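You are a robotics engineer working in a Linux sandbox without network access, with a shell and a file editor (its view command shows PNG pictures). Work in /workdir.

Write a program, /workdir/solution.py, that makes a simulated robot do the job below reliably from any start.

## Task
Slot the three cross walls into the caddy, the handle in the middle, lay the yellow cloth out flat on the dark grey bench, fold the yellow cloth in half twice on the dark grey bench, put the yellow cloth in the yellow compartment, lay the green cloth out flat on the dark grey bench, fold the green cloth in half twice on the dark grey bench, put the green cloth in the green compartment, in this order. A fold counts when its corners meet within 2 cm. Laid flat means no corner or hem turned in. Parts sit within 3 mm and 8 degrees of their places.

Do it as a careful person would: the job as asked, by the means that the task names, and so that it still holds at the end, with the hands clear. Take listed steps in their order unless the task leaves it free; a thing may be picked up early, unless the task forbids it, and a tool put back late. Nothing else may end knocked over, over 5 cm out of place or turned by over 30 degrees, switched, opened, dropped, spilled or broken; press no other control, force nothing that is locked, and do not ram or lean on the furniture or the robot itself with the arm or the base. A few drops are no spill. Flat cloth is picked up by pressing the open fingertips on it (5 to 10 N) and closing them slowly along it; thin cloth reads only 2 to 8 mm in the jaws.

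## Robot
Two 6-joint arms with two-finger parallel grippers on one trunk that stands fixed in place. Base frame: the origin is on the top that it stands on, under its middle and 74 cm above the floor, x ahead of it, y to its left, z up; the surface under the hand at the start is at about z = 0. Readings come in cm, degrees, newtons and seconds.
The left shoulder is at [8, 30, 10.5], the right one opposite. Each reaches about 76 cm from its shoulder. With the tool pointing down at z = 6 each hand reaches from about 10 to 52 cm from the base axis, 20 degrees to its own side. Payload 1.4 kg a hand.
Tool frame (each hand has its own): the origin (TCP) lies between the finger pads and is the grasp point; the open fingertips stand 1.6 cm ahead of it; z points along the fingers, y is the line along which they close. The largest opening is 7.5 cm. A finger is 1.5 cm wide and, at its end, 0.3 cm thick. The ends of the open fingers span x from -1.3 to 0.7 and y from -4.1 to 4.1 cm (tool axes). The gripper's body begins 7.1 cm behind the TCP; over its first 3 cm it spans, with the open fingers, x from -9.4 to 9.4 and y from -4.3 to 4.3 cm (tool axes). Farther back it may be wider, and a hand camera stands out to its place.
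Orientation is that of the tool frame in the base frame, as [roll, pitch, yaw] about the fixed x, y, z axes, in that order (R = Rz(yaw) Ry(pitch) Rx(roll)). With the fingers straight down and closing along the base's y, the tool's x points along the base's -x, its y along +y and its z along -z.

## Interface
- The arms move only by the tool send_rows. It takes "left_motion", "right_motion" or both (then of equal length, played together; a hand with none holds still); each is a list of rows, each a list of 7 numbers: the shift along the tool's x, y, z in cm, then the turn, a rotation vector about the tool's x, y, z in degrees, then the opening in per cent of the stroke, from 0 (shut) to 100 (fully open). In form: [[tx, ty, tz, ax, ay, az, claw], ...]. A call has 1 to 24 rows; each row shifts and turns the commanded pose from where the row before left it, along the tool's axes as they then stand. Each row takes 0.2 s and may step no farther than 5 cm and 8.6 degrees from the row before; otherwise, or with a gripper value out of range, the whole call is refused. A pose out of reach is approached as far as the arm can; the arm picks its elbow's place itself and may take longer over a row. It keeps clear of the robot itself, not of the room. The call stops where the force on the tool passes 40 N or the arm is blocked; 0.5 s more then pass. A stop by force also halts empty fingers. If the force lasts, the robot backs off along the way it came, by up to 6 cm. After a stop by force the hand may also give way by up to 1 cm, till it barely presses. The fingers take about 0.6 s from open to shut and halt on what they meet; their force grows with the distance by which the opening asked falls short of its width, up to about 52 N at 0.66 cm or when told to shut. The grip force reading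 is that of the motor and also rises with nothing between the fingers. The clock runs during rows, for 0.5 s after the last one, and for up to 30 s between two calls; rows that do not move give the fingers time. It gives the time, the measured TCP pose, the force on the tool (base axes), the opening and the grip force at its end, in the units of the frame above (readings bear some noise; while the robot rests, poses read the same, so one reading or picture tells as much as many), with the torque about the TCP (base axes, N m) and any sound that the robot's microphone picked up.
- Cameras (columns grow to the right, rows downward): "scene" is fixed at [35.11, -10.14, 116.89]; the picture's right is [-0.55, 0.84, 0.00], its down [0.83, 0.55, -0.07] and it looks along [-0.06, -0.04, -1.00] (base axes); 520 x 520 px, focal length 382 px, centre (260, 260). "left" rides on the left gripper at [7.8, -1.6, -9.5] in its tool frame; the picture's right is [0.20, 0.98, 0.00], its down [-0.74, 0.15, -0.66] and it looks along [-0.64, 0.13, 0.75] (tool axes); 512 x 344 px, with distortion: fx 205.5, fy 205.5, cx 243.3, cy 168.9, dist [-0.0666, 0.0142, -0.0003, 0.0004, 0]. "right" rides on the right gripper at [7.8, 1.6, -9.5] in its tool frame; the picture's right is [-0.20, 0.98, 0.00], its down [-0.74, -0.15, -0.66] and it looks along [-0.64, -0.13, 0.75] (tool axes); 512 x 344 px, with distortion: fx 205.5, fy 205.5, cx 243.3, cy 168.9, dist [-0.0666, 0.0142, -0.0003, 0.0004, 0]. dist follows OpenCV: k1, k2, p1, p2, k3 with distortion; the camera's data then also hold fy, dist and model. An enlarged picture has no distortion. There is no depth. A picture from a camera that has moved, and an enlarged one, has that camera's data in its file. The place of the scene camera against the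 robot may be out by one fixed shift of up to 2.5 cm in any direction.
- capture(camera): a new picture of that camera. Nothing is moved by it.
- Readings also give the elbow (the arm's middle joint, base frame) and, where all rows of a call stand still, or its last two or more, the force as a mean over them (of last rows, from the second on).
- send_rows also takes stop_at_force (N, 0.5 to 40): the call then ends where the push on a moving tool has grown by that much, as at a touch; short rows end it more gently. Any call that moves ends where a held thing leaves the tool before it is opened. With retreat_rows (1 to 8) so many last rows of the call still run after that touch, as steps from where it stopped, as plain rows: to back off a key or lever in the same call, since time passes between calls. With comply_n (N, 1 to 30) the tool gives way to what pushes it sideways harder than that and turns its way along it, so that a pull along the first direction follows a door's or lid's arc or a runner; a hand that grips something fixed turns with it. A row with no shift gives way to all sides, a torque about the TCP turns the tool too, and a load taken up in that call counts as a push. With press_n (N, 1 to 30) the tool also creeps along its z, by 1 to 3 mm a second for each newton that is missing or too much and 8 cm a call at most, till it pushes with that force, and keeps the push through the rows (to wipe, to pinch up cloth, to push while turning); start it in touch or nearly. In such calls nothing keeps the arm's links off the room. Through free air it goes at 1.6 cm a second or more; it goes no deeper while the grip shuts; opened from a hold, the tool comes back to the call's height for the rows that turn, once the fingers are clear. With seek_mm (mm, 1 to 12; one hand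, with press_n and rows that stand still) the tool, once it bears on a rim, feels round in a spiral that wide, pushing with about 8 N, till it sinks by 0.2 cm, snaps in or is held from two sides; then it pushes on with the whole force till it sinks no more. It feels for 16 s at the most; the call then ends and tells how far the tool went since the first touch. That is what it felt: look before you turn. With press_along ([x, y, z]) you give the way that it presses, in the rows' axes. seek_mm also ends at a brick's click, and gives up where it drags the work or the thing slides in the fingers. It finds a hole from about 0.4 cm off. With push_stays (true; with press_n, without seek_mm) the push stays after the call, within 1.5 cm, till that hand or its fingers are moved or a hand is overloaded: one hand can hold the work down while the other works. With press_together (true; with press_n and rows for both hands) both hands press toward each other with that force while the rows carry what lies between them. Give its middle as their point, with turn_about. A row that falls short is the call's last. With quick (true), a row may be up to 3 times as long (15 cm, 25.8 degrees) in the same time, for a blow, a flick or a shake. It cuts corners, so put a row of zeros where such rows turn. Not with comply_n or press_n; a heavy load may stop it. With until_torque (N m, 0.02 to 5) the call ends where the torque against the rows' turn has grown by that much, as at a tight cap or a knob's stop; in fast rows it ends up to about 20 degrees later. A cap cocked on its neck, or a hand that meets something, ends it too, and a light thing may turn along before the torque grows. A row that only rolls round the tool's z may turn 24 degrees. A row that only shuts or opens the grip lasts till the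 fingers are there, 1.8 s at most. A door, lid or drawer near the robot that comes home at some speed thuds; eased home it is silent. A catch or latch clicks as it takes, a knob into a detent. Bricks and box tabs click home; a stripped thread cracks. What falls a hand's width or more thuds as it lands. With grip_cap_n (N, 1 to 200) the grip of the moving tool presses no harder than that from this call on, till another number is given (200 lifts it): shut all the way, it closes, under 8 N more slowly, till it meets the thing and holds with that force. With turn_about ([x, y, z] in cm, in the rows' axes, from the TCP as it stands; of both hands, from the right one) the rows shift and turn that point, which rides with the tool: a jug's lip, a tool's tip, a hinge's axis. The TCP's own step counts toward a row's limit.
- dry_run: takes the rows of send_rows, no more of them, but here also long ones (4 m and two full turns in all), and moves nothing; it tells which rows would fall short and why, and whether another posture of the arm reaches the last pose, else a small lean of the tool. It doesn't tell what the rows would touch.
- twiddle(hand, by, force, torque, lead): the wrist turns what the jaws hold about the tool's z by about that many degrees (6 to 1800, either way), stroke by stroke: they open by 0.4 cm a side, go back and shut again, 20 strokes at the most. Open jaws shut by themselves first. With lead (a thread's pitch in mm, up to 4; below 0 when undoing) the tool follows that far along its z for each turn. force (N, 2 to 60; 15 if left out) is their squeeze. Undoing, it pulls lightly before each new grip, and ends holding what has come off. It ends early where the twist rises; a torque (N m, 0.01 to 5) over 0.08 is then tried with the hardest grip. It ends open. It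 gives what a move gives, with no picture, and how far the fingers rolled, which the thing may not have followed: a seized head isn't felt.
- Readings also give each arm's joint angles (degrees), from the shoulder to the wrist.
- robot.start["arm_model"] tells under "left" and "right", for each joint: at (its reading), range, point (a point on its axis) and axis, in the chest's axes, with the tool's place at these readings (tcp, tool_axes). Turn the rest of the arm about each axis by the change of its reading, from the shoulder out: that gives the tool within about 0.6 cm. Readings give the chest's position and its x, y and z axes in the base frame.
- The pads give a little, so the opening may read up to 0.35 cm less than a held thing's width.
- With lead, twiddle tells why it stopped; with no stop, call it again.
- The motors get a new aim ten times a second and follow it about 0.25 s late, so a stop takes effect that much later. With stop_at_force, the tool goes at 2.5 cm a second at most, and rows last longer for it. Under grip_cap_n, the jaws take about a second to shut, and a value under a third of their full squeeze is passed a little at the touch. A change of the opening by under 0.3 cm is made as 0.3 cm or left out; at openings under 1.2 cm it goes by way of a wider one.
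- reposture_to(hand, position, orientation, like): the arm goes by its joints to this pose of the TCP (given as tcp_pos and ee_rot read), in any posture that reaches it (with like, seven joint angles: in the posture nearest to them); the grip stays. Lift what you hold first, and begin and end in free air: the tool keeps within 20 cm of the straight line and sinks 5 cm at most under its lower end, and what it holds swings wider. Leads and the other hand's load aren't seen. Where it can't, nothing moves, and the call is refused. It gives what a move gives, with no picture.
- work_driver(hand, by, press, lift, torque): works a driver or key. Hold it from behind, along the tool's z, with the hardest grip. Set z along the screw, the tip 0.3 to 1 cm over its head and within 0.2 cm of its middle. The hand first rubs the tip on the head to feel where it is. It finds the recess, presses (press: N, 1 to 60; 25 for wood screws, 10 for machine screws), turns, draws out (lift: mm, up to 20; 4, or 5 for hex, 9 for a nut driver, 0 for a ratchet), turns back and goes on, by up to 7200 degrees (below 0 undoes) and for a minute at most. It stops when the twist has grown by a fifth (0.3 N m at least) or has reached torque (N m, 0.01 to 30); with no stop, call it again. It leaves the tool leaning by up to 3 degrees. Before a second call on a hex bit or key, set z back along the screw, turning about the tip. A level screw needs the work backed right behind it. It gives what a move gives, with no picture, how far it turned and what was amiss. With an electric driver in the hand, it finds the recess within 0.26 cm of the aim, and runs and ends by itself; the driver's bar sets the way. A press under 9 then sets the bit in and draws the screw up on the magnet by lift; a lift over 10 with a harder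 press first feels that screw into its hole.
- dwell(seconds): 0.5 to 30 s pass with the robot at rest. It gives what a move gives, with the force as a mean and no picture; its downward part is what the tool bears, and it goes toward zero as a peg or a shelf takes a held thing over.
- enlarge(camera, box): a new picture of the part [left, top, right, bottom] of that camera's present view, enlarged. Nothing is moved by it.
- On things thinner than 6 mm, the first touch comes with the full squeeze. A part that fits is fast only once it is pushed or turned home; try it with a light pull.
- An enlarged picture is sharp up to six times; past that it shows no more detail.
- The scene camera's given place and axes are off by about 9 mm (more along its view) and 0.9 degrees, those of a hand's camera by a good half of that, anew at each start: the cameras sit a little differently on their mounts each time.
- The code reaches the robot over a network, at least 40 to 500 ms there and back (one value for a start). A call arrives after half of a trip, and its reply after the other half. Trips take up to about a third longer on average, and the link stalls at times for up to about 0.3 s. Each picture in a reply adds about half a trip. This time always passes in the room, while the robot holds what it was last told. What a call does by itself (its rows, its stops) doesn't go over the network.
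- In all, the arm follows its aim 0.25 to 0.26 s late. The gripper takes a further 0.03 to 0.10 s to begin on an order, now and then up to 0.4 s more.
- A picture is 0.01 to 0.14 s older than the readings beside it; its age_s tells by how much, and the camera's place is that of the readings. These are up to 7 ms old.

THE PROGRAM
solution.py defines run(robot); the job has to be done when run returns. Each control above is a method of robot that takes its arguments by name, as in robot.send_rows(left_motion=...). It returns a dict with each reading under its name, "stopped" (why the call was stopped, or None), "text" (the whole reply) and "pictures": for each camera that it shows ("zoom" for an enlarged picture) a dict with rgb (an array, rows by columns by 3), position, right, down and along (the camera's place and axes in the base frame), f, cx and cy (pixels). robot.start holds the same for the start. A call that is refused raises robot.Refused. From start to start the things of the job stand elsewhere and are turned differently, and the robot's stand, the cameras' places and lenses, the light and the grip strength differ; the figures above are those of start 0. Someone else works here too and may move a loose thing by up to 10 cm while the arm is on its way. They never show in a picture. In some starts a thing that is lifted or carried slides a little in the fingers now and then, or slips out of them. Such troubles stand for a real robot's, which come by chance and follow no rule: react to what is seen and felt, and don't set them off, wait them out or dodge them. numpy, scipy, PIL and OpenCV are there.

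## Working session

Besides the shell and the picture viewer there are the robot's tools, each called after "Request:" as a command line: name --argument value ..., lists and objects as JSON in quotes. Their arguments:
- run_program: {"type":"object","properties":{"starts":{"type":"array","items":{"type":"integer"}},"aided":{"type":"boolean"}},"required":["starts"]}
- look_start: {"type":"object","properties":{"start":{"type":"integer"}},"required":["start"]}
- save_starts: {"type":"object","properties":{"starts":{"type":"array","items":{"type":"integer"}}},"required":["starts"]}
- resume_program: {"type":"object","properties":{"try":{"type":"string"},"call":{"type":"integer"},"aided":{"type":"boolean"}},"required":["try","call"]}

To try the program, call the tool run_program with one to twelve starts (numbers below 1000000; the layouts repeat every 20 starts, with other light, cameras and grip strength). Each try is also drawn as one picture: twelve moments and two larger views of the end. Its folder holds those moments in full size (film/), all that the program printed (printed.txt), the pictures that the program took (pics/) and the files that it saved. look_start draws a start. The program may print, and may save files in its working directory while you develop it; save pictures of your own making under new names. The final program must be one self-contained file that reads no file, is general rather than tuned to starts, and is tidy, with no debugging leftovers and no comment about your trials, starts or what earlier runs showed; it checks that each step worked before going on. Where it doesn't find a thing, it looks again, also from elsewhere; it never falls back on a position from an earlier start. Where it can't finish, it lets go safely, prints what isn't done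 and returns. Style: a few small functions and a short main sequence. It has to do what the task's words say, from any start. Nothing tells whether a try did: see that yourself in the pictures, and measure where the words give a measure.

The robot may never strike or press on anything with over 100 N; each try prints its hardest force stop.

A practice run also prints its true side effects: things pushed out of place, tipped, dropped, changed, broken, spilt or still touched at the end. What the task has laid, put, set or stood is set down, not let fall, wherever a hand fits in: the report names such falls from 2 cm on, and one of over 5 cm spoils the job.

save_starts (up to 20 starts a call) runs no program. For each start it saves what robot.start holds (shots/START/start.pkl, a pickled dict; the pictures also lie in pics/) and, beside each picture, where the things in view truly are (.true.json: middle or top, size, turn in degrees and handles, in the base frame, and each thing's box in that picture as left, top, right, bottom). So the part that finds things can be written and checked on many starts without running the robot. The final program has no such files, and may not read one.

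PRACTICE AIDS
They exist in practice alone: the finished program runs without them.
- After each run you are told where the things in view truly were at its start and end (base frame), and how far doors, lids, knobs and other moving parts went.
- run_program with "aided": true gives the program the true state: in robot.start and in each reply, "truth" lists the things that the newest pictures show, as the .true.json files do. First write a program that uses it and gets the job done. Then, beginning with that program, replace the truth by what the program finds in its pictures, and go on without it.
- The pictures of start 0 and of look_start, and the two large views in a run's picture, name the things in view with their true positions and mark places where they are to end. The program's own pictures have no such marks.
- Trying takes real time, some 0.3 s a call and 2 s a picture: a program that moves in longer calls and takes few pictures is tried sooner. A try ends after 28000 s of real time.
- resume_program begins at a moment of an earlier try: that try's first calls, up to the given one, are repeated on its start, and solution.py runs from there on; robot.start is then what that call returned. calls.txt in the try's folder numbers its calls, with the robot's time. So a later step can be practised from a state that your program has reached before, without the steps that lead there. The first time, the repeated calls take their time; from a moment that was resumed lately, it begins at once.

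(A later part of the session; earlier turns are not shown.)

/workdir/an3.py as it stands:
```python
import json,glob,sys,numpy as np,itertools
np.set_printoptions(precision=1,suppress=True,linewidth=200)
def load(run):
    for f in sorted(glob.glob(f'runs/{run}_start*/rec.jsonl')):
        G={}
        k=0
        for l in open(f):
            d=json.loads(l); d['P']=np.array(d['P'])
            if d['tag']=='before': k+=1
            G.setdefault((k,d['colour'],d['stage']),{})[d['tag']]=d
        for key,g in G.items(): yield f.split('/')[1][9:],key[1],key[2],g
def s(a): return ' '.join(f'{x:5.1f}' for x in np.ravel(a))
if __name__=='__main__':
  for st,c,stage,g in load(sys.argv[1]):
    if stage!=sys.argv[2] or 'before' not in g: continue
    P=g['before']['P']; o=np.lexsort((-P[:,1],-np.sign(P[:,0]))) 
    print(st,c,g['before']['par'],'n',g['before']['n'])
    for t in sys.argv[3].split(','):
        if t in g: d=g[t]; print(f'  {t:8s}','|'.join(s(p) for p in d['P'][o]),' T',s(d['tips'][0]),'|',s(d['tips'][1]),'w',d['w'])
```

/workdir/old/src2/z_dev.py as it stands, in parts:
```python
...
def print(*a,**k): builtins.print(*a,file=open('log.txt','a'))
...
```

View /workdir/v/m1.png

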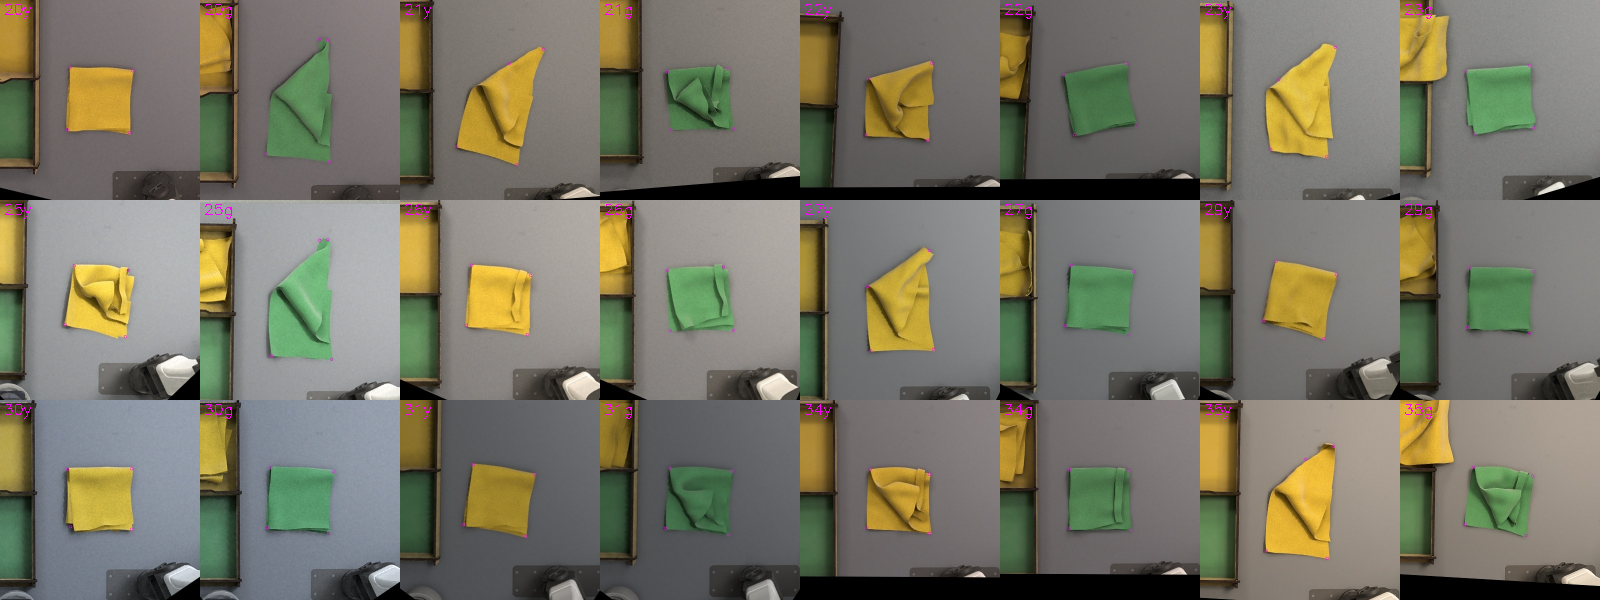

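View /workdir/v/m2.png

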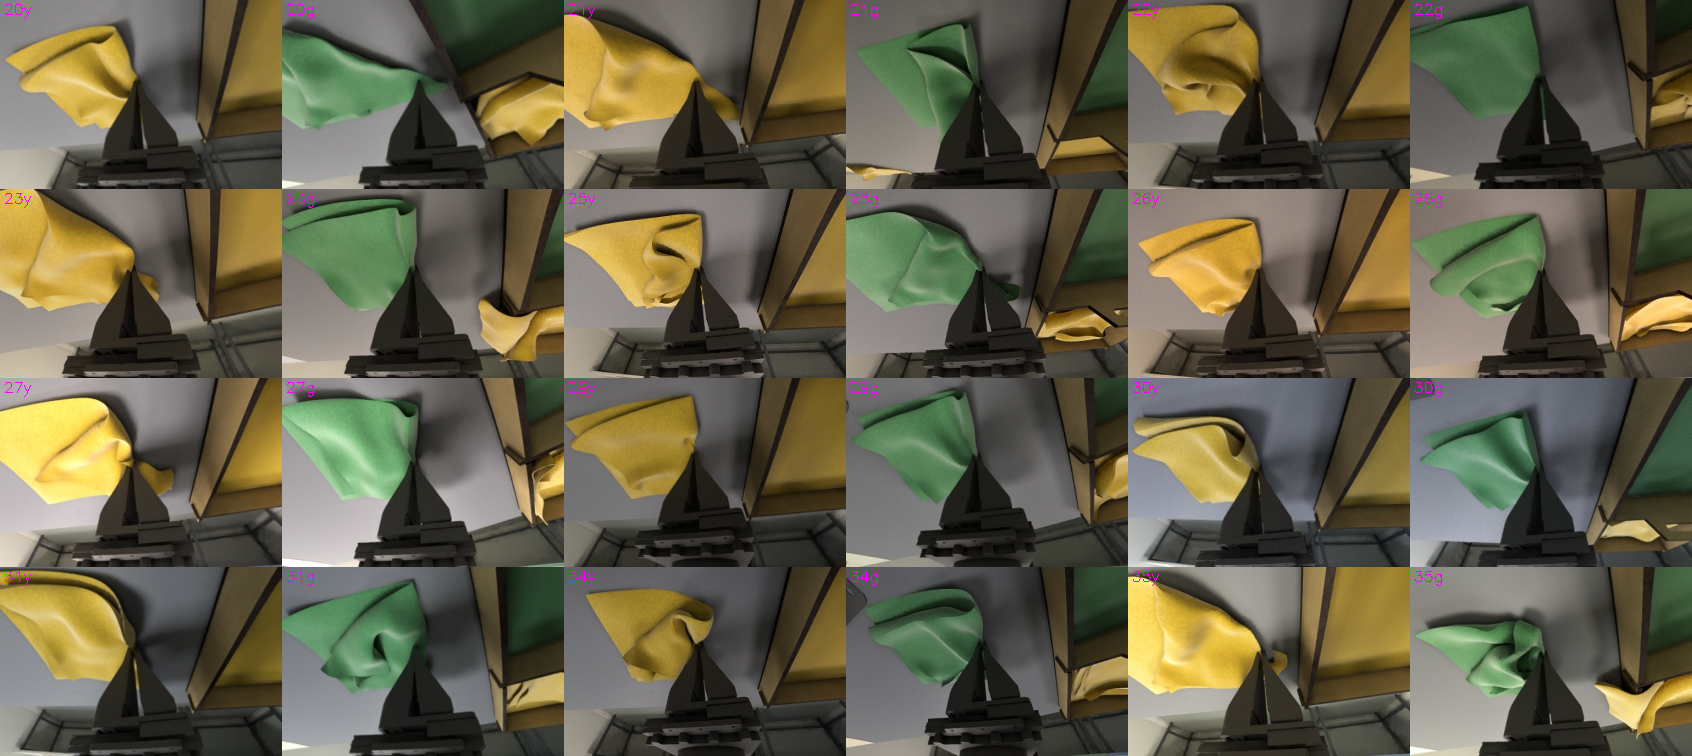

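```bash
cd /workdir; cat > an8.py <<'E'
from an3 import *
run=sys.argv[1]; stage=sys.argv[2]; tags=sys.argv[3].split(','); keys=sys.argv[4].split(',') if len(sys.argv)>4 else []
for st,c,sg,g in load(run):
    if sg!=stage or 'before' not in g: continue
    par=g['before']['par']; line=f"{st:>2s}{c[0]} "+' '.join(f'{par[k]}' for k in keys if k in par)
    for t in tags:
        if t not in g: continue
        P=g[t]['P']; line+=f" |{t[:3]}"+(f" w{g[t]['w'][0]:.2f} {g[t]['w'][1]:.2f}" if t=='pinched' else '')
        line+=''.join(f" {P[i,0]-P[j,0]:4.1f},{P[i,1]-P[j,1]:4.1f}" for i,j in ((3,0),(2,1)))
        if t in('hung',): line+=' z'+' '.join(f'{z:.1f}' for z in P[:,2])
        if t in ('done','opened','swept','ironed','down') and stage=='twice': line+=f" >{P[1,0]-P[0,0]:4.1f},{P[1,1]-P[0,1]:4.1f}"
    print(line)
E
python3 an8.py 061 once pinched,hung,down,done opening,spread;  python3 an8.py 061 twice before,pinched,down,swept,done depth,inset
```

```text
20y 4.6 0.15 |pin w0.18 0.19 -23.8,-0.4 -24.1,-0.5 |hun -0.8, 0.7 -1.2, 0.1 z0.9 0.7 0.3 1.2 |dow -0.8, 0.7 -1.2, 0.1 |don -0.8, 0.4 -0.3,-0.1
20g 5.5 0.45 |pin w0.18 0.22 -23.9,-1.0 -24.4,-1.0 |hun -0.7, 0.5 -2.9,-0.2 z0.4 0.4 0.1 0.8 |dow -0.7, 0.5 -2.9,-0.2 |don -0.6, 0.5 -3.9,-0.3
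21y 4.6 0.15 |pin w0.22 0.19 -23.6, 0.4 -24.0, 0.2 |hun -1.8, 0.5 -1.6, 0.2 z0.7 0.6 0.4 1.1 |dow -1.8, 0.5 -1.6, 0.2 |don -0.8, 0.5 -0.2, 0.0
21g 5.5 0.45 |pin w0.18 0.22 -23.7, 0.6 -24.2, 0.5 |hun -0.1, 0.9 -2.7,-0.3 z0.2 0.2 0.1 0.5 |dow -0.1, 0.9 -2.7,-0.3 |don -0.4, 2.2 -3.7, 0.1
22y 5.5 0.45 |pin w0.19 0.22 -23.9, 1.5 -24.5, 1.6 |hun -1.9, 0.6  0.0,-0.2 z0.3 0.2 0.1 0.8 |dow -1.9, 0.6  0.0,-0.2 |don -0.8, 0.7 -0.6, 0.0
22g 4.6 0.45 |pin w0.16 0.19 -23.8, 0.5 -24.2, 0.4 |hun -2.4, 0.7 -1.4, 0.0 z0.7 0.8 0.7 1.1 |dow -2.4, 0.7 -1.4, 0.0 |don -0.9, 0.5 -0.4, 0.0
23y 5.5 0.15 |pin w0.17 0.42 -18.0, 2.4 -24.4, 0.9 |hun -1.4, 3.7 -2.5, 0.7 z5.0 0.1 0.1 2.8 |dow -1.4, 3.7 -2.5, 0.7 |don -1.2, 4.5 -0.2, 0.6
23g 4.6 0.45 |pin w0.20 0.22 -23.9, 0.0 -24.1,-0.1 |hun -0.7, 1.1 -2.8,-0.4 z0.7 0.2 0.1 1.0 |dow -0.7, 1.1 -2.8,-0.4 |don -1.5, 0.2 -0.2,-0.4
25y 5.5 0.45 |pin w0.22 0.20 -23.8,-0.1 -24.4,-0.1 |hun -1.4, 0.4 -3.0, 0.1 z0.3 0.1 0.1 0.8 |dow -1.4, 0.4 -3.0, 0.1 |don -1.0, 0.4 -3.8,-0.1
25g 5.5 0.15 |pin w0.17 0.22 -23.8,-0.0 -24.2,-0.1 |hun -1.7, 0.6 -2.3, 0.4 z0.2 0.1 0.1 0.6 |dow -1.7, 0.6 -2.3, 0.4 |don -4.2, 0.6 -3.9,-0.1
26y 4.6 0.15 |pin w0.22 0.24 -23.7,-0.0 -24.0,-0.1 |hun -1.4, 0.7 -2.2, 0.1 z0.6 0.1 0.1 1.2 |dow -1.4, 0.7 -2.2, 0.1 |don -1.0, 0.5 -3.7,-0.1
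26g 4.6 0.45 |pin w0.18 0.19 -23.9, 0.3 -24.0, 0.2 |hun -0.2, 0.8 -1.6, 0.1 z0.6 0.2 0.1 1.0 |dow -0.2, 0.8 -1.6, 0.1 |don -0.8, 0.6 -3.7,-0.0
27y 4.6 0.45 |pin w0.18 0.19 -23.7, 0.1 -24.0,-0.1 |hun -0.7, 0.7 -1.4,-0.2 z0.6 1.3 0.8 1.0 |dow -0.7, 0.7 -1.4,-0.2 |don -1.1, 0.5 -0.4, 0.0
27g 4.6 0.15 |pin w0.18 0.19 -23.9, 0.4 -24.2, 0.2 |hun -1.2, 0.5 -1.0, 0.0 z0.7 1.3 0.8 1.0 |dow -1.2, 0.5 -1.0, 0.0 |don -1.0, 0.4 -0.2, 0.1
29y 5.5 0.45 |pin w0.19 0.19 -23.9, 0.2 -24.1, 0.1 |hun -0.9, 0.9 -1.1,-0.5 z0.5 0.7 0.3 0.7 |dow -0.9, 0.9 -1.1,-0.5 |don -0.8, 0.5 -0.4,-0.2
29g 5.5 0.45 |pin w0.19 0.19 -23.8, 0.3 -24.1, 0.2 |hun -0.3, 0.8 -1.3,-0.0 z0.5 0.7 0.5 0.8 |dow -0.3, 0.8 -1.3,-0.0 |don -0.9, 0.7 -0.5, 0.1
30y 4.6 0.15 |pin w0.24 0.19 -23.8, 0.1 -24.2, 0.0 |hun -0.9, 0.4 -0.6,-0.1 z0.7 1.3 0.8 1.1 |dow -0.9, 0.4 -0.6,-0.1 |don -1.2, 0.2 -0.1,-0.2
30g 4.6 0.45 |pin w0.19 0.19 -23.8, 0.3 -24.4, 0.2 |hun -1.7, 0.6 -2.1,-0.1 z1.0 1.4 0.9 1.3 |dow -1.7, 0.6 -2.1,-0.1 |don -0.8, 0.4 -0.4, 0.0
31y 5.5 0.15 |pin w0.18 0.20 -23.8, 0.0 -24.2,-0.1 |hun -1.5, 0.5 -1.1, 0.3 z0.3 0.6 0.2 0.6 |dow -1.5, 0.5 -1.1, 0.3 |don -1.0, 0.4 -0.1,-0.2
31g 4.6 0.45 |pin w0.18 0.20 -23.7, 0.2 -24.1, 0.2 |hun -0.8, 0.8 -0.3,-0.5 z0.7 0.6 0.2 1.0 |dow -0.8, 0.8 -0.3,-0.5 |don -1.0, 0.5 -0.2, 0.1
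34y 5.5 0.45 |pin w0.19 0.19 -23.9, 0.6 -24.2, 0.5 |hun -0.6, 0.9 -5.8, 0.4 z0.7 0.1 0.1 1.2 |dow -0.6, 0.9 -5.8, 0.4 |don -0.9, 0.6 -3.8, 0.0
34g 4.6 0.15 |pin w0.17 0.19 -23.6, 0.4 -24.2, 0.4 |hun -1.8, 0.6 -2.9,-0.0 z1.2 0.1 0.1 1.8 |dow -1.8, 0.6 -2.9,-0.0 |don -0.7, 0.6 -3.6,-0.0
35y 5.5 0.45 |pin w0.21 0.23 -23.9,-0.2 -24.3,-0.2 |hun -2.6, 0.6 -1.8, 0.2 z0.6 0.1 0.1 0.9 |dow -2.6, 0.6 -1.8, 0.2 |don -0.9, 0.4 -3.7,-0.2
35g 4.6 0.45 |pin w0.16 0.18 -23.7,-0.3 -24.2,-0.4 |hun -0.3, 0.9 -2.5,-0.0 z1.0 0.1 0.1 1.4 |dow -0.3, 0.9 -2.5,-0.0 |don -0.7, 0.5 -3.8,-0.1
20y 4.2 3.6 |bef  0.4, 0.7 -0.0, 0.2 |pin w2.96 0.34  0.2, 0.9 -0.9, 0.1 |dow  0.4, 0.8 -0.7, 0.1 > 5.9, 0.4 |swe  0.5, 0.8  0.9, 0.0 > 0.9, 0.1 |don  0.5, 0.9  0.8, 0.0 > 0.9, 0.1
20g 4.2 2.3 |bef  0.6, 0.5 -0.1, 3.7 |pin w2.95 0.18  0.3, 0.8  1.7, 4.0 |dow  0.5, 0.7 19.7, 2.9 > 7.2,-0.3 |swe  0.6, 0.7 22.9, 2.4 > 4.3, 0.2 |don  0.6, 0.7 23.3, 2.4 > 3.9, 0.2
21y 3.4 2.3 |bef  0.5, 0.7 -0.0, 0.2 |pin w2.96 0.22 -0.0, 1.1  0.6,-0.5 |dow  1.0, 0.6 19.2,-5.0 > 6.3, 0.0 |swe  1.0, 0.6 21.3,-4.7 > 4.2,-0.4 |don  1.0, 0.6 21.3,-4.6 > 4.2,-0.5
21g 4.2 2.3 |bef  1.4, 0.3 -0.0, 3.7 |pin w2.96 0.29  1.1, 0.5  1.3, 2.4 |dow  1.5, 0.5  1.2, 2.8 > 4.5, 1.3 |swe  1.5, 0.5  3.7, 2.0 > 0.7, 1.4 |don  1.5, 0.5  3.8, 2.1 > 0.4, 1.4
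22y 3.4 3.6 |bef  0.6, 0.8  0.0, 0.5 |pin w2.98 0.26  0.2, 0.9  0.7,-0.5 |dow  0.5, 0.9  3.3,-1.2 > 4.3, 0.3 |swe  0.6, 0.9  7.9,-1.4 > 0.3, 0.5 |don  0.6, 0.9  8.0,-1.4 > 0.2, 0.5
22g 4.2 3.6 |bef  0.4, 0.8 -0.1, 0.3 |pin w3.04 0.45  0.1, 1.1 -0.8, 0.2 |dow  0.1, 1.1 -0.6, 0.1 > 5.5, 0.2 |swe  0.1, 1.1  0.7, 0.2 > 0.6, 0.1 |don  0.2, 1.1  0.6, 0.2 > 0.7, 0.0
23y 3.4 2.3 |bef  0.1, 2.7  0.6, 0.3 |pin w3.02 0.17  0.8, 2.5  1.4, 0.0 |dow  1.9, 1.8 18.6,-2.5 > 5.3,-2.0 |swe  1.9, 1.8 19.7,-3.0 > 4.3,-1.6 |don  2.0, 1.8 19.7,-3.0 > 4.3,-1.6
23g 3.4 3.6 |bef  0.3, 1.3 -0.3, 0.2 |pin w3.02 0.36 -0.1, 1.3  0.5,-0.5 |dow -0.0, 1.3  0.5,-0.8 > 4.7, 0.5 |swe  0.1, 1.3  1.3,-0.5 >-0.1,-0.1 |don -0.0, 1.4  1.4,-0.6 >-0.2,-0.1
25y 4.2 3.6 |bef  0.3, 1.0 -0.3, 3.7 |pin w3.02 0.28 -1.1, 2.2 -1.2, 3.1 |dow -0.2, 2.0  0.2, 3.4 > 7.7,-0.2 |swe -0.0, 2.0  2.3, 1.6 > 3.1,-0.0 |don  0.1, 2.0  2.3, 1.7 > 3.1,-0.1
25g 3.4 2.3 |bef  0.5, 4.2 -0.2, 3.9 |pin w2.97 0.17  0.1, 4.9  1.4, 3.3 |dow  0.3, 4.9 21.2, 2.0 > 4.9, 0.5 |swe  0.3, 4.9 23.0, 1.9 > 3.8, 0.9 |don  0.3, 4.9 23.0, 1.9 > 3.9, 0.9
26y 4.2 3.6 |bef  0.5, 1.0 -0.1, 3.6 |pin w3.04 0.31  0.5, 1.0 -0.4, 2.1 |dow  1.1, 0.8  0.2, 2.1 > 5.2, 1.4 |swe  1.1, 0.8  1.1, 3.4 > 1.9,-0.1 |don  1.2, 0.8  1.3, 3.3 > 1.8,-0.0
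26g 4.2 3.6 |bef  0.5, 0.8 -0.2, 3.7 |pin w2.98 0.32  0.4, 0.9 -0.9, 3.3 |dow  0.6, 0.8 -1.0, 3.2 > 6.2, 0.9 |swe  0.7, 0.7  2.0, 2.6 > 1.4, 0.1 |don  0.6, 0.7  2.1, 2.6 > 1.3, 0.1
27y 3.4 3.6 |bef  0.4, 1.1  0.1, 0.4 |pin w3.01 0.18  0.1, 1.2  1.7,-0.5 |dow  0.5, 1.1 17.2,-2.9 > 4.0, 3.6 |swe  0.6, 1.1 20.0,-2.3 > 1.3, 2.8 |don  0.5, 1.1 20.0,-2.3 > 1.3, 2.8
27g 4.2 3.6 |bef  0.4, 1.0  0.1, 0.2 |pin w2.99 0.45  0.1, 1.0 -0.6,-0.1 |dow  0.4, 1.0 -0.3,-0.2 > 5.8, 0.7 |swe  0.4, 1.0  0.9,-0.2 > 1.1, 0.4 |don  0.4, 1.0  0.9,-0.2 > 1.1, 0.4
29y 3.4 3.6 |bef  0.3, 0.9 -0.1, 0.4 |pin w2.98 0.26  0.1, 1.1  0.2,-2.6 |dow  1.0, 0.7  1.3,-2.5 > 3.9, 3.1 |swe  0.9, 0.6  2.2, 0.3 > 0.6, 0.8 |don  1.0, 0.6  2.0, 0.4 > 0.6, 0.8
29g 4.2 2.3 |bef  0.6, 0.8  0.1, 0.5 |pin w2.98 0.45  0.5, 1.0 -0.0, 0.5 |dow  0.6, 0.9  0.1, 0.4 > 4.5, 0.2 |swe  0.6, 0.8  0.6, 0.4 > 0.7, 0.0 |don  0.6, 0.9  0.5, 0.4 > 0.5, 0.1
30y 4.2 3.6 |bef  0.2, 1.1 -0.2,-0.0 |pin w3.05 0.41 -1.1, 2.4 -0.8,-0.6 |dow -1.0, 2.5 -0.3,-0.6 > 4.6, 0.5 |swe -1.0, 2.6  1.5,-0.3 >-0.6,-0.2 |don -0.9, 2.6  1.4,-0.2 >-0.5,-0.3
30g 4.2 3.6 |bef  0.5, 0.7 -0.0, 0.3 |pin w2.97 0.43  0.2, 0.9 -0.8, 0.1 |dow  0.4, 0.9 -0.6, 0.1 > 5.7, 0.3 |swe  0.4, 0.8  0.8, 0.2 > 0.6, 0.0 |don  0.5, 0.9  0.7, 0.2 > 0.7, 0.1
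31y 4.2 3.6 |bef  0.2, 0.9 -0.1, 0.1 |pin w2.99 0.46 -0.1, 1.1 -0.9,-0.3 |dow  0.2, 1.0 -0.4,-0.2 > 6.0, 0.2 |swe  0.3, 1.0  1.4,-0.2 > 1.1, 0.2 |don  0.3, 1.0  1.3,-0.2 > 1.1, 0.2
31g 3.4 2.3 |bef  0.5, 1.0  0.1, 0.2 |pin w2.97 0.20  0.1, 1.3 -0.1, 0.1 |dow  0.5, 1.1  0.2, 0.1 > 3.6, 0.7 |swe  0.5, 1.1  1.2, 0.6 > 1.2, 0.7 |don  0.5, 1.2  1.6, 0.6 > 0.9, 0.7
34y 4.2 2.3 |bef  0.6, 0.9  0.1, 3.9 |pin w2.98 0.25  0.5, 0.9  1.6, 2.2 |dow  0.9, 0.7  1.7, 2.1 > 4.9, 0.0 |swe  1.0, 0.7  2.3, 0.3 > 1.5, 0.5 |don  0.9, 0.7  3.3, 0.2 > 0.5, 0.6
34g 4.2 3.6 |bef  0.5, 0.7 -0.1, 3.6 |pin w2.96 0.34  0.5, 0.7 -0.1, 1.9 |dow  0.8, 0.7  0.5, 1.8 > 4.2, 2.2 |swe  0.8, 0.7  1.4, 3.2 > 0.7, 0.4 |don  0.8, 0.6  1.5, 3.2 > 0.6, 0.3
35y 3.4 2.3 |bef  0.4, 0.8 -0.3, 3.7 |pin w3.01 0.16  0.1, 1.1  2.5, 3.2 |dow  0.4, 0.9 19.3, 1.6 > 5.1,-0.6 |swe  0.3, 0.9 20.8, 1.8 > 3.8,-0.2 |don  0.4, 1.0 21.0, 1.8 > 3.8,-0.1
35g 3.4 3.6 |bef  0.5, 0.7 -0.2, 3.7 |pin w3.04 0.21  0.1, 0.9  0.2,-0.3 |dow  0.6, 0.7  1.3,-0.3 > 3.1, 3.2 |swe  0.6, 0.6  3.5, 2.1 >-0.1, 0.7 |don  0.7, 0.7  3.2, 2.3 >-0.0, 0.8
```

```bash
cd /workdir; for s in 22 29 30; do echo == $s; awk '/PAR in/{p=1} /PAR flat/{p=0} p' runs/061_start$s/log.txt | grep -E "touch|level|pinched r|STOP|PAR" | cut -c1-190; done; echo; awk '/PAR once/{p=1} /PAR twice/{p=0} p' runs/061_start23/log.txt | cut -c1-200 | head -30
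```

```text
== 22
PAR in {'depth': 1.8, 'high': 6.5}
  touch r t=820.2 c=443 real=1256 tip=[ 26.85 -17.18   0.29] d=[-0.11 -0.22  0.19] dR=[-0.3 -0.1 -0. ] F=[-0.2  0.7  3.6] w=7.49
  level 0.26 push 8.0 r t=821.9 c=444 real=1260 tip=[ 26.84 -17.22   0.17] d=[-0.12 -0.26  0.07] dR=[-0.5 -0.1 -0.1] F=[0.9 0.5 9.9] w=7.49
  level -0.13 push 8.0 r t=822.9 c=445 real=1262 tip=[ 26.77 -17.07   0.2 ] d=[-0.18 -0.12  0.13] dR=[ 0.3 -0.   0.2] F=[-1.4 -2.3 10.8] w=7.49
  level -0.06 push 8.0 r t=824.1 c=446 real=1265 tip=[ 26.85 -17.18   0.21] d=[-0.11 -0.22  0.17] dR=[-0.2  0.  -0.1] F=[ 1.5  0.1 10.6] w=7.49
  touch r t=854.3 c=458 real=1309 tip=[ 33.48 -10.77   0.24] d=[0.09 0.13 0.14] dR=[ 0.1 -0.   0.1] F=[ 0.5 -0.1  1. ] w=3.14
  level 0.19 push 8.0 r t=855.9 c=459 real=1313 tip=[ 33.51 -10.86   0.08] d=[ 0.11  0.04 -0.02] dR=[-0.1 -0.1  0. ] F=[ 1.2  0.8 10. ] w=3.14
  level 0.12 push 8.0 r t=857.0 c=460 real=1315 tip=[ 33.49 -10.85   0.05] d=[ 0.1   0.05 -0.02] dR=[ 0.4 -0.5  0.1] F=[-1.8 -1.1  7.8] w=3.14
  level 0.10 push 8.1 r t=858.0 c=461 real=1317 tip=[ 33.5  -10.86   0.03] d=[ 0.11  0.04 -0.01] dR=[ 0.4  0.1 -0.1] F=[-2.1 -1.5  7.5] w=3.14
  level -0.04 push 8.2 r t=859.1 c=462 real=1320 tip=[ 33.49 -10.84   0.03] d=[0.1  0.06 0.02] dR=[ 0.3  0.3 -0.1] F=[-3.1 -1.   6.4] w=3.14
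  pinched r t=867.0 c=464 real=1341 tip=[ 33.7  -12.14   0.26] d=[0.31 0.26 0.25] dR=[ 0.6 -1.2  0.3] F=[1.7 3.2 8.6] w=0.48
PAR in {'depth': 1.8, 'high': 11}
  touch r t=1159.0 c=608 real=1793 tip=[ 25.81 -18.8    0.33] d=[ 0.14 -0.08  0.23] dR=[-0.2 -0.  -0.2] F=[ 0.7 -0.1  1.8] w=7.49
  level 0.21 push 8.0 r t=1160.6 c=609 real=1798 tip=[ 25.81 -18.8    0.2 ] d=[ 0.14 -0.08  0.1 ] dR=[-0.3 -0.1 -0.1] F=[-0.4  0.  11. ] w=7.46
  level -0.11 push 8.0 r t=1161.6 c=610 real=1801 tip=[ 25.79 -18.77   0.19] d=[ 0.12 -0.05  0.12] dR=[ 0.6  0.  -0. ] F=[-1.1 -1.   9.9] w=7.46
  touch r t=1190.9 c=622 real=1857 tip=[ 22.25 -11.75   0.39] d=[ 0.16 -0.13  0.29] dR=[-0.3 -0.2 -0.1] F=[0.1 0.2 3.6] w=3.1
  level 0.23 push 8.0 r t=1192.5 c=623 real=1861 tip=[ 22.23 -11.81   0.25] d=[ 0.14 -0.19  0.15] dR=[-0.5 -0.3 -0.1] F=[ 0.1  1.  13.4] w=3.1
  level 0.12 push 8.0 r t=1193.5 c=624 real=1864 tip=[ 22.19 -11.74   0.27] d=[ 0.09 -0.12  0.2 ] dR=[ 0.1 -0.1  0.1] F=[-1.8 -1.8 10.9] w=3.1
  level 0.07 push 8.0 r t=1194.5 c=625 real=1867 tip=[ 22.19 -11.73   0.25] d=[ 0.1  -0.11  0.21] dR=[ 0.1  0.5 -0. ] F=[-2.  -1.8  8.8] w=3.1
  level 0.08 push 8.0 r t=1195.6 c=626 real=1870 tip=[ 22.21 -11.72   0.22] d=[ 0.12 -0.1   0.21] dR=[-0.   0.2 -0.2] F=[-2.2 -2.5  8.2] w=3.1
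  level 0.03 push 8.0 r t=1196.6 c=627 real=1872 tip=[ 22.22 -11.73   0.2 ] d=[ 0.12 -0.11  0.22] dR=[ 0.1  0.4 -0.3] F=[-1.3 -1.9  8.6] w=3.14
  pinched r t=1204.7 c=629 real=1898 tip=[ 22.49 -12.37   0.6 ] d=[0.98 0.63 0.62] dR=[ 2.  -2.1 -0.5] F=[ 0.   3.8 12.9] w=0.64
== 29
PAR in {'depth': 2.6, 'high': 11}
  touch r t=447.1 c=239 real=701 tip=[ 24.37 -18.87   0.32] d=[-0.17 -0.18  0.22] dR=[-0.3  0.1  0.2] F=[0.1 1.1 5.9] w=7.46
  level 0.38 push 8.0 r t=448.6 c=240 real=705 tip=[ 24.37 -18.92   0.24] d=[-0.17 -0.23  0.14] dR=[-0.5  0.2  0.2] F=[-1.3  1.2 13.1] w=7.42
  level 0.00 push 8.0 r t=449.5 c=241 real=707 tip=[ 24.34 -18.79   0.25] d=[-0.2  -0.11  0.18] dR=[0.4 0.3 0.3] F=[-0.7 -2.1 11.4] w=7.46
  touch r t=480.2 c=253 real=759 tip=[ 34.63 -10.51   0.31] d=[0.07 0.17 0.21] dR=[ 0.4 -0.1  0. ] F=[0.  0.4 2.6] w=3.94
  level 0.21 push 8.0 r t=481.8 c=254 real=763 tip=[ 34.62 -10.6    0.19] d=[0.06 0.07 0.09] dR=[ 0.2 -0.  -0.1] F=[ 0.1  0.1 10.9] w=3.94
  level 0.19 push 8.0 r t=482.7 c=255 real=766 tip=[ 34.57 -10.49   0.18] d=[0.01 0.18 0.11] dR=[ 0.8  0.4 -0.2] F=[-3.3 -1.6  9.4] w=3.94
  level 0.11 push 8.0 r t=483.6 c=256 real=769 tip=[ 34.6  -10.52   0.15] d=[0.04 0.15 0.11] dR=[ 0.5  0.5 -0.3] F=[-2.5 -1.1  7.2] w=3.94
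  level 0.17 push 8.3 r t=484.5 c=257 real=772 tip=[ 34.58 -10.51   0.12] d=[0.02 0.16 0.11] dR=[ 0.6  0.3 -0.2] F=[-2.9 -1.5  8.3] w=3.94
  level -0.21 push 8.3 r t=485.6 c=258 real=776 tip=[ 34.57 -10.5    0.15] d=[0.01 0.17 0.17] dR=[ 1.   0.7 -0.3] F=[-3.  -2.5  7.6] w=3.94
  level -0.14 push 8.4 r t=486.5 c=259 real=782 tip=[ 34.68 -10.64   0.15] d=[0.12 0.03 0.2 ] dR=[ 0.3  0.6 -0.5] F=[ 2.3  1.5 10.3] w=3.94
   STOP 261 stopped in row 8 (right hand): the held thing left the tool; the commanded pose is now the measured one
  pinched r t=496.8 c=263 real=817 tip=[ 34.61 -11.15   0.33] d=[-0.03  0.07  0.04] dR=[0.1 0.  0. ] F=[0.8 0.3 1.4] w=0.19
PAR in {'depth': 2.6, 'high': 11}
  touch r t=707.0 c=375 real=1240 tip=[ 25.42 -17.64   0.36] d=[-0.09 -0.14  0.26] dR=[0.1 0.  0.5] F=[ 0.4 -0.9  5.4] w=7.46
  level 0.35 push 8.0 r t=708.5 c=376 real=1244 tip=[ 25.4  -17.7    0.26] d=[-0.11 -0.2   0.16] dR=[-0.1  0.   0.5] F=[ 0.9  1.1 11.9] w=7.46
  level -0.08 push 8.0 r t=709.6 c=377 real=1247 tip=[ 25.41 -17.65   0.26] d=[-0.11 -0.15  0.19] dR=[0.4 0.3 0.6] F=[-1.5 -2.4  9.6] w=7.46
  touch r t=738.8 c=389 real=1315 tip=[ 21.49 -13.25   0.31] d=[-0.04 -0.26  0.21] dR=[-0.1 -0.2 -0.2] F=[-0.1 -0.2  5.9] w=3.9
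  level 0.30 push 8.0 r t=740.4 c=390 real=1319 tip=[ 21.47 -13.28   0.24] d=[-0.06 -0.29  0.14] dR=[-0.4 -0.2 -0.2] F=[ 0.3 -0.3 12.9] w=3.87
  level 0.21 push 8.0 r t=741.3 c=391 real=1321 tip=[ 21.48 -13.26   0.22] d=[-0.05 -0.27  0.15] dR=[ 0.2 -0.1 -0.1] F=[ 0.9 -2.4 11.5] w=3.9
  level 0.15 push 8.0 r t=742.2 c=392 real=1323 tip=[ 21.49 -13.26   0.21] d=[-0.04 -0.28  0.17] dR=[-0.2  0.1 -0.2] F=[-1.2 -2.8  9.3] w=3.9
  level -0.16 push 8.0 r t=743.1 c=393 real=1325 tip=[ 21.5  -13.28   0.21] d=[-0.03 -0.29  0.2 ] dR=[-0.1  0.4 -0.2] F=[-0.8 -3.1  7.1] w=3.87
  level -0.03 push 8.3 r t=744.0 c=394 real=1327 tip=[ 21.51 -13.27   0.22] d=[-0.02 -0.29  0.24] dR=[-0.5  0.5 -0.2] F=[3.  0.7 8.5] w=3.87
  pinched r t=747.9 c=396 real=1338 tip=[ 21.32 -14.08   0.24] d=[0.55 0.65 0.26] dR=[ 2.  -1.6  0.2] F=[ 0.1  3.1 10.7] w=0.26
== 30
PAR in {'depth': 1.8, 'high': 11}
  touch r t=373.8 c=210 real=604 tip=[ 24.67 -18.92   0.27] d=[-0.13 -0.22  0.17] dR=[-0.5  0.   0.2] F=[-1.1  1.6  4. ] w=7.51
  level 0.09 push 8.0 r t=375.2 c=211 real=608 tip=[ 24.67 -18.95   0.15] d=[-0.13 -0.25  0.05] dR=[-0.6  0.   0.1] F=[-0.3  2.1 11.7] w=7.51
  touch r t=403.6 c=223 real=663 tip=[ 34.54 -11.41   0.38] d=[-0.17  0.17  0.28] dR=[ 0.5 -0.   0.1] F=[-0.6 -0.4  1.5] w=3.08
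  level 0.25 push 8.0 r t=405.0 c=224 real=669 tip=[ 34.53 -11.48   0.05] d=[-0.17  0.09 -0.05] dR=[0.3 0.1 0.1] F=[-1.6  0.2 10.8] w=3.08
  level 0.09 push 8.0 r t=405.8 c=225 real=672 tip=[ 34.48 -11.35   0.06] d=[-0.23  0.22 -0.01] dR=[ 1.   0.4 -0. ] F=[-3.  -1.6  8.5] w=3.08
  level 0.07 push 8.0 r t=406.6 c=226 real=675 tip=[ 34.48 -11.39   0.04] d=[-0.23  0.18  0.  ] dR=[ 0.6  0.4 -0.1] F=[-3.6 -0.4  6.3] w=3.08
  level 0.08 push 8.6 r t=407.4 c=227 real=679 tip=[ 34.48 -11.43   0.02] d=[-0.23  0.15  0.01] dR=[ 0.4  0.4 -0.2] F=[-3.2 -1.2  6.7] w=3.08
  level 0.03 push 9.0 r t=408.4 c=228 real=681 tip=[ 34.47 -11.42  -0.01] d=[-0.23  0.15  0.01] dR=[ 0.6  0.8 -0. ] F=[-3.3 -1.5  7.5] w=3.08
  pinched r t=415.8 c=230 real=712 tip=[ 34.81 -12.81   0.09] d=[0.02 0.26 0.11] dR=[ 0.5 -0.5  0.1] F=[2.2 4.7 9.9] w=0.54
PAR in {'depth': 2.6, 'high': 6.5}
  touch r t=623.8 c=348 real=1133 tip=[ 24.69 -17.97   0.38] d=[-0.02 -0.29  0.28] dR=[-0.3 -0.3 -0.2] F=[0.1 0.2 2.9] w=7.51
  level 0.13 push 8.0 r t=625.2 c=349 real=1138 tip=[ 24.7  -18.02   0.16] d=[-0.   -0.34  0.06] dR=[-0.5 -0.2 -0.3] F=[-0.2  1.7 10.8] w=7.51
  level -0.22 push 8.0 r t=626.0 c=350 real=1141 tip=[ 24.65 -17.9    0.19] d=[-0.06 -0.22  0.12] dR=[ 0.3 -0.1 -0. ] F=[-1.8 -2.7  9.3] w=7.51
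  level -0.15 push 8.0 r t=626.8 c=351 real=1146 tip=[ 24.66 -17.91   0.22] d=[-0.04 -0.23  0.18] dR=[-0.2 -0.  -0. ] F=[ 0.6 -0.4  9.3] w=7.51
  level 0.10 push 8.0 r t=627.6 c=352 real=1149 tip=[ 24.68 -17.93   0.24] d=[-0.02 -0.25  0.23] dR=[-0.5  0.  -0.1] F=[2.8 1.4 9.6] w=7.51
  touch r t=655.9 c=364 real=1206 tip=[ 18.11 -11.59   0.35] d=[-0.08 -0.07  0.25] dR=[-0.4  0.2  0. ] F=[-1.5  0.4  3.9] w=3.89
  level 0.30 push 8.0 r t=657.3 c=365 real=1211 tip=[ 18.05 -11.68   0.24] d=[-0.14 -0.16  0.14] dR=[-0.6  0.2 -0.2] F=[ 1.4  2.5 12.2] w=3.86
  level 0.17 push 8.0 r t=658.1 c=366 real=1214 tip=[ 18.   -11.58   0.23] d=[-0.2  -0.06  0.16] dR=[ 0.3  0.3 -0.3] F=[ 0.1 -0.4 10.4] w=3.89
  level 0.13 push 8.0 r t=659.1 c=367 real=1217 tip=[ 17.98 -11.61   0.2 ] d=[-0.21 -0.09  0.16] dR=[-0.2  0.7 -0.1] F=[-1.8 -1.5  6.8] w=3.89
  level -0.13 push 8.4 r t=660.0 c=368 real=1219 tip=[ 17.98 -11.6    0.2 ] d=[-0.21 -0.08  0.19] dR=[ 0.3  0.9 -0.2] F=[-1.6 -2.2  6.2] w=3.89
  level -0.02 push 9.0 r t=660.8 c=369 real=1222 tip=[ 18.03 -11.62   0.22] d=[-0.16 -0.1   0.24] dR=[-0.3  0.8 -0.3] F=[0.4 0.9 7.6] w=3.89
   STOP 370 stopped in row 8 (right hand): the held thing left the tool; the commanded pose is now the measured one
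  pinched r t=669.9 c=372 real=1263 tip=[ 18.19 -12.76   0.35] d=[-0.09 -0.01  0.02] dR=[-0.1  0.2 -0. ] F=[-0.1 -0.1  1.5] w=0.3

PAR once {'opening': 5.5, 'spread': 0.15, 'inset': 1.7}
   hem [ 0.6  -0.96] hidden False
   hem [-0.31 -0.86] hidden False
   hem [-0.3  -0.39] hidden False
   hem [-0.7  -0.54] hidden False
   before   w [5.52 5.52] d [28.1 28.1 28.2 28.4 39.5 40.2] P [ 14.6 -14.4   0.1] [14.3 13.7  0.1] [-14.1  13.7   0.1] [-13.6 -14.4   0.3]
  touch l t=648.1 c=359 real=887 tip=[ 33.29 -15.3    0.75] d=[0.07 0.09 0.65] dR=[-0.1 -0.3  0.2] F=[ 4.4 -5.7  3.3] w=5.52
  touch r t=648.1 c=359 real=887 tip=[ 33.42 -38.67   0.23] d=[-0.1  -0.08  0.13] dR=[-0.2 -0.2  0.5] F=[-0.7 -0.1  1.2] w=5.52
  level 0.27 push 8.0 l t=649.8 c=360 real=891 tip=[ 33.11 -15.23   0.5 ] d=[-0.11  0.15  0.4 ] dR=[-0.1 -0.1  0.1] F=[ 5.  -5.2  9.2] w=5.52
  level 0.31 push 8.0 r t=649.8 c=360 real=891 tip=[ 33.31 -38.68  -0.04] d=[-0.21 -0.09 -0.14] dR=[-0.3 -0.   0.6] F=[ 1.5 -0.4  9.3] w=5.49
  level -0.17 push 8.0 l t=650.9 c=361 real=894 tip=[ 33.21 -14.93   0.41] d=[-0.01  0.45  0.34] dR=[ 0.5 -0.6  0.2] F=[-4.7  5.   3.5] w=5.52
  level 0.01 push 8.0 r t=650.9 c=361 real=894 tip=[ 33.3  -38.62  -0.09] d=[-0.22 -0.03 -0.16] dR=[-0.  -0.5  0.6] F=[-2.3  0.5  7.4] w=5.49
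  level -0.14 push 9.5 l t=652.0 c=362 real=896 tip=[ 33.11 -15.12   0.44] d=[-0.11  0.27  0.4 ] dR=[ 0.5 -0.2  0. ] F=[ 3.2 -4.4 10.2] w=5.52
  level 0.01 push 8.0 r t=652.0 c=362 real=896 tip=[ 33.3  -38.62  -0.09] d=[-0.22 -0.03 -0.16] dR=[-0.  -0.5  0.6] F=[-2.3  0.5  7.4] w=5.49
  level -0.02 push 9.5 l t=653.1 c=363 real=899 tip=[ 33.07 -15.12   0.42] d=[-0.15  0.27  0.41] dR=[0.4 0.2 0. ] F=[ 3.  -5.1 10.8] w=5.52
  level 0.01 push 8.0 r t=653.1 c=363 real=899 tip=[ 33.3  -38.62  -0.09] d=[-0.22 -0.03 -0.16] dR=[-0.  -0.5  0.6] F=[-2.3  0.5  7.4] w=5.49
  pinched l t=664.8 c=365 real=933 tip=[ 32.99 -15.     0.41] d=[-0.23  0.38  0.4 ] dR=[0.5 0.  0.1] F=[ 0.1 -0.7  8.7] w=0.17
  pinched r t=664.8 c=365 real=933 tip=[ 33.27 -38.51  -0.06] d=[-0.25  0.08 -0.13] dR=[0.1 0.2 0.4] F=[-1.   0.7  9.1] w=0.45
   pinched  w [0.17 0.42] d [18.1 24.4 26.7 28.1 33.  36. ] P [  9.5 -15.7   0.1] [12.5 12.3  0.1] [-11.9  13.2   0.1] [ -8.4 -13.3   0.3]
   hung     w [0.17 0.17] d [ 2.6  4.6 24.2 24.8 28.1 28.7] P [  0.2 -16.1   5. ] [ 2.  11.5  0.1] [-0.5 12.2  0.1] [ -1.2 -12.3   2.8]
   down     w [0.17 0.17] d [ 2.6  4.6 24.2 24.8 28.1 28.7] P [  0.2 -16.1   5. ] [ 2.  11.5  0.1] [-0.5 12.2  0.1] [ -1.2 -12.3   2.8]
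  see yellow at [ 24.61 -26.93] -3.8 size [14.21 28.97] area 347 TRUE open 0.49 top 3.0 d [ 0.6  4.7 23.5 24.  27.7 28.2] corners [ 28.7 -41.9   0.1] [ 32.5 -14.4   0.2] [ 32.3 -13.8   0.1] [ 27.4 -37
   done     w [3.02 3.05] d [ 0.6  4.7 23.5 24.  27.7 28.2] P [ -4.8 -15.8   0.1] [-0.6 11.5  0.2] [-0.8 12.1  0.1] [ -6.  -11.3   0.1]
## yellowonce call 375 t=684.8
PAR once {'opening': 4.6, 'spread': 0.45, 'inset': 1.7}
   hem [ 0.5  -0.91] hidden False
   hem [-0.31 -0.96] hidden False
   hem [-0.3  -0.41] hidden False
   hem [-0.5  -0.44] hidden False
   before   w [4.62 4.56] d [28.2 28.2 28.2 28.3 39.5 40.3] P [ 14.7 -14.5   0.1] [14.1 13.7  0.1] [-14.2  13.7   0.1] [-13.5 -14.5   0.1]
```

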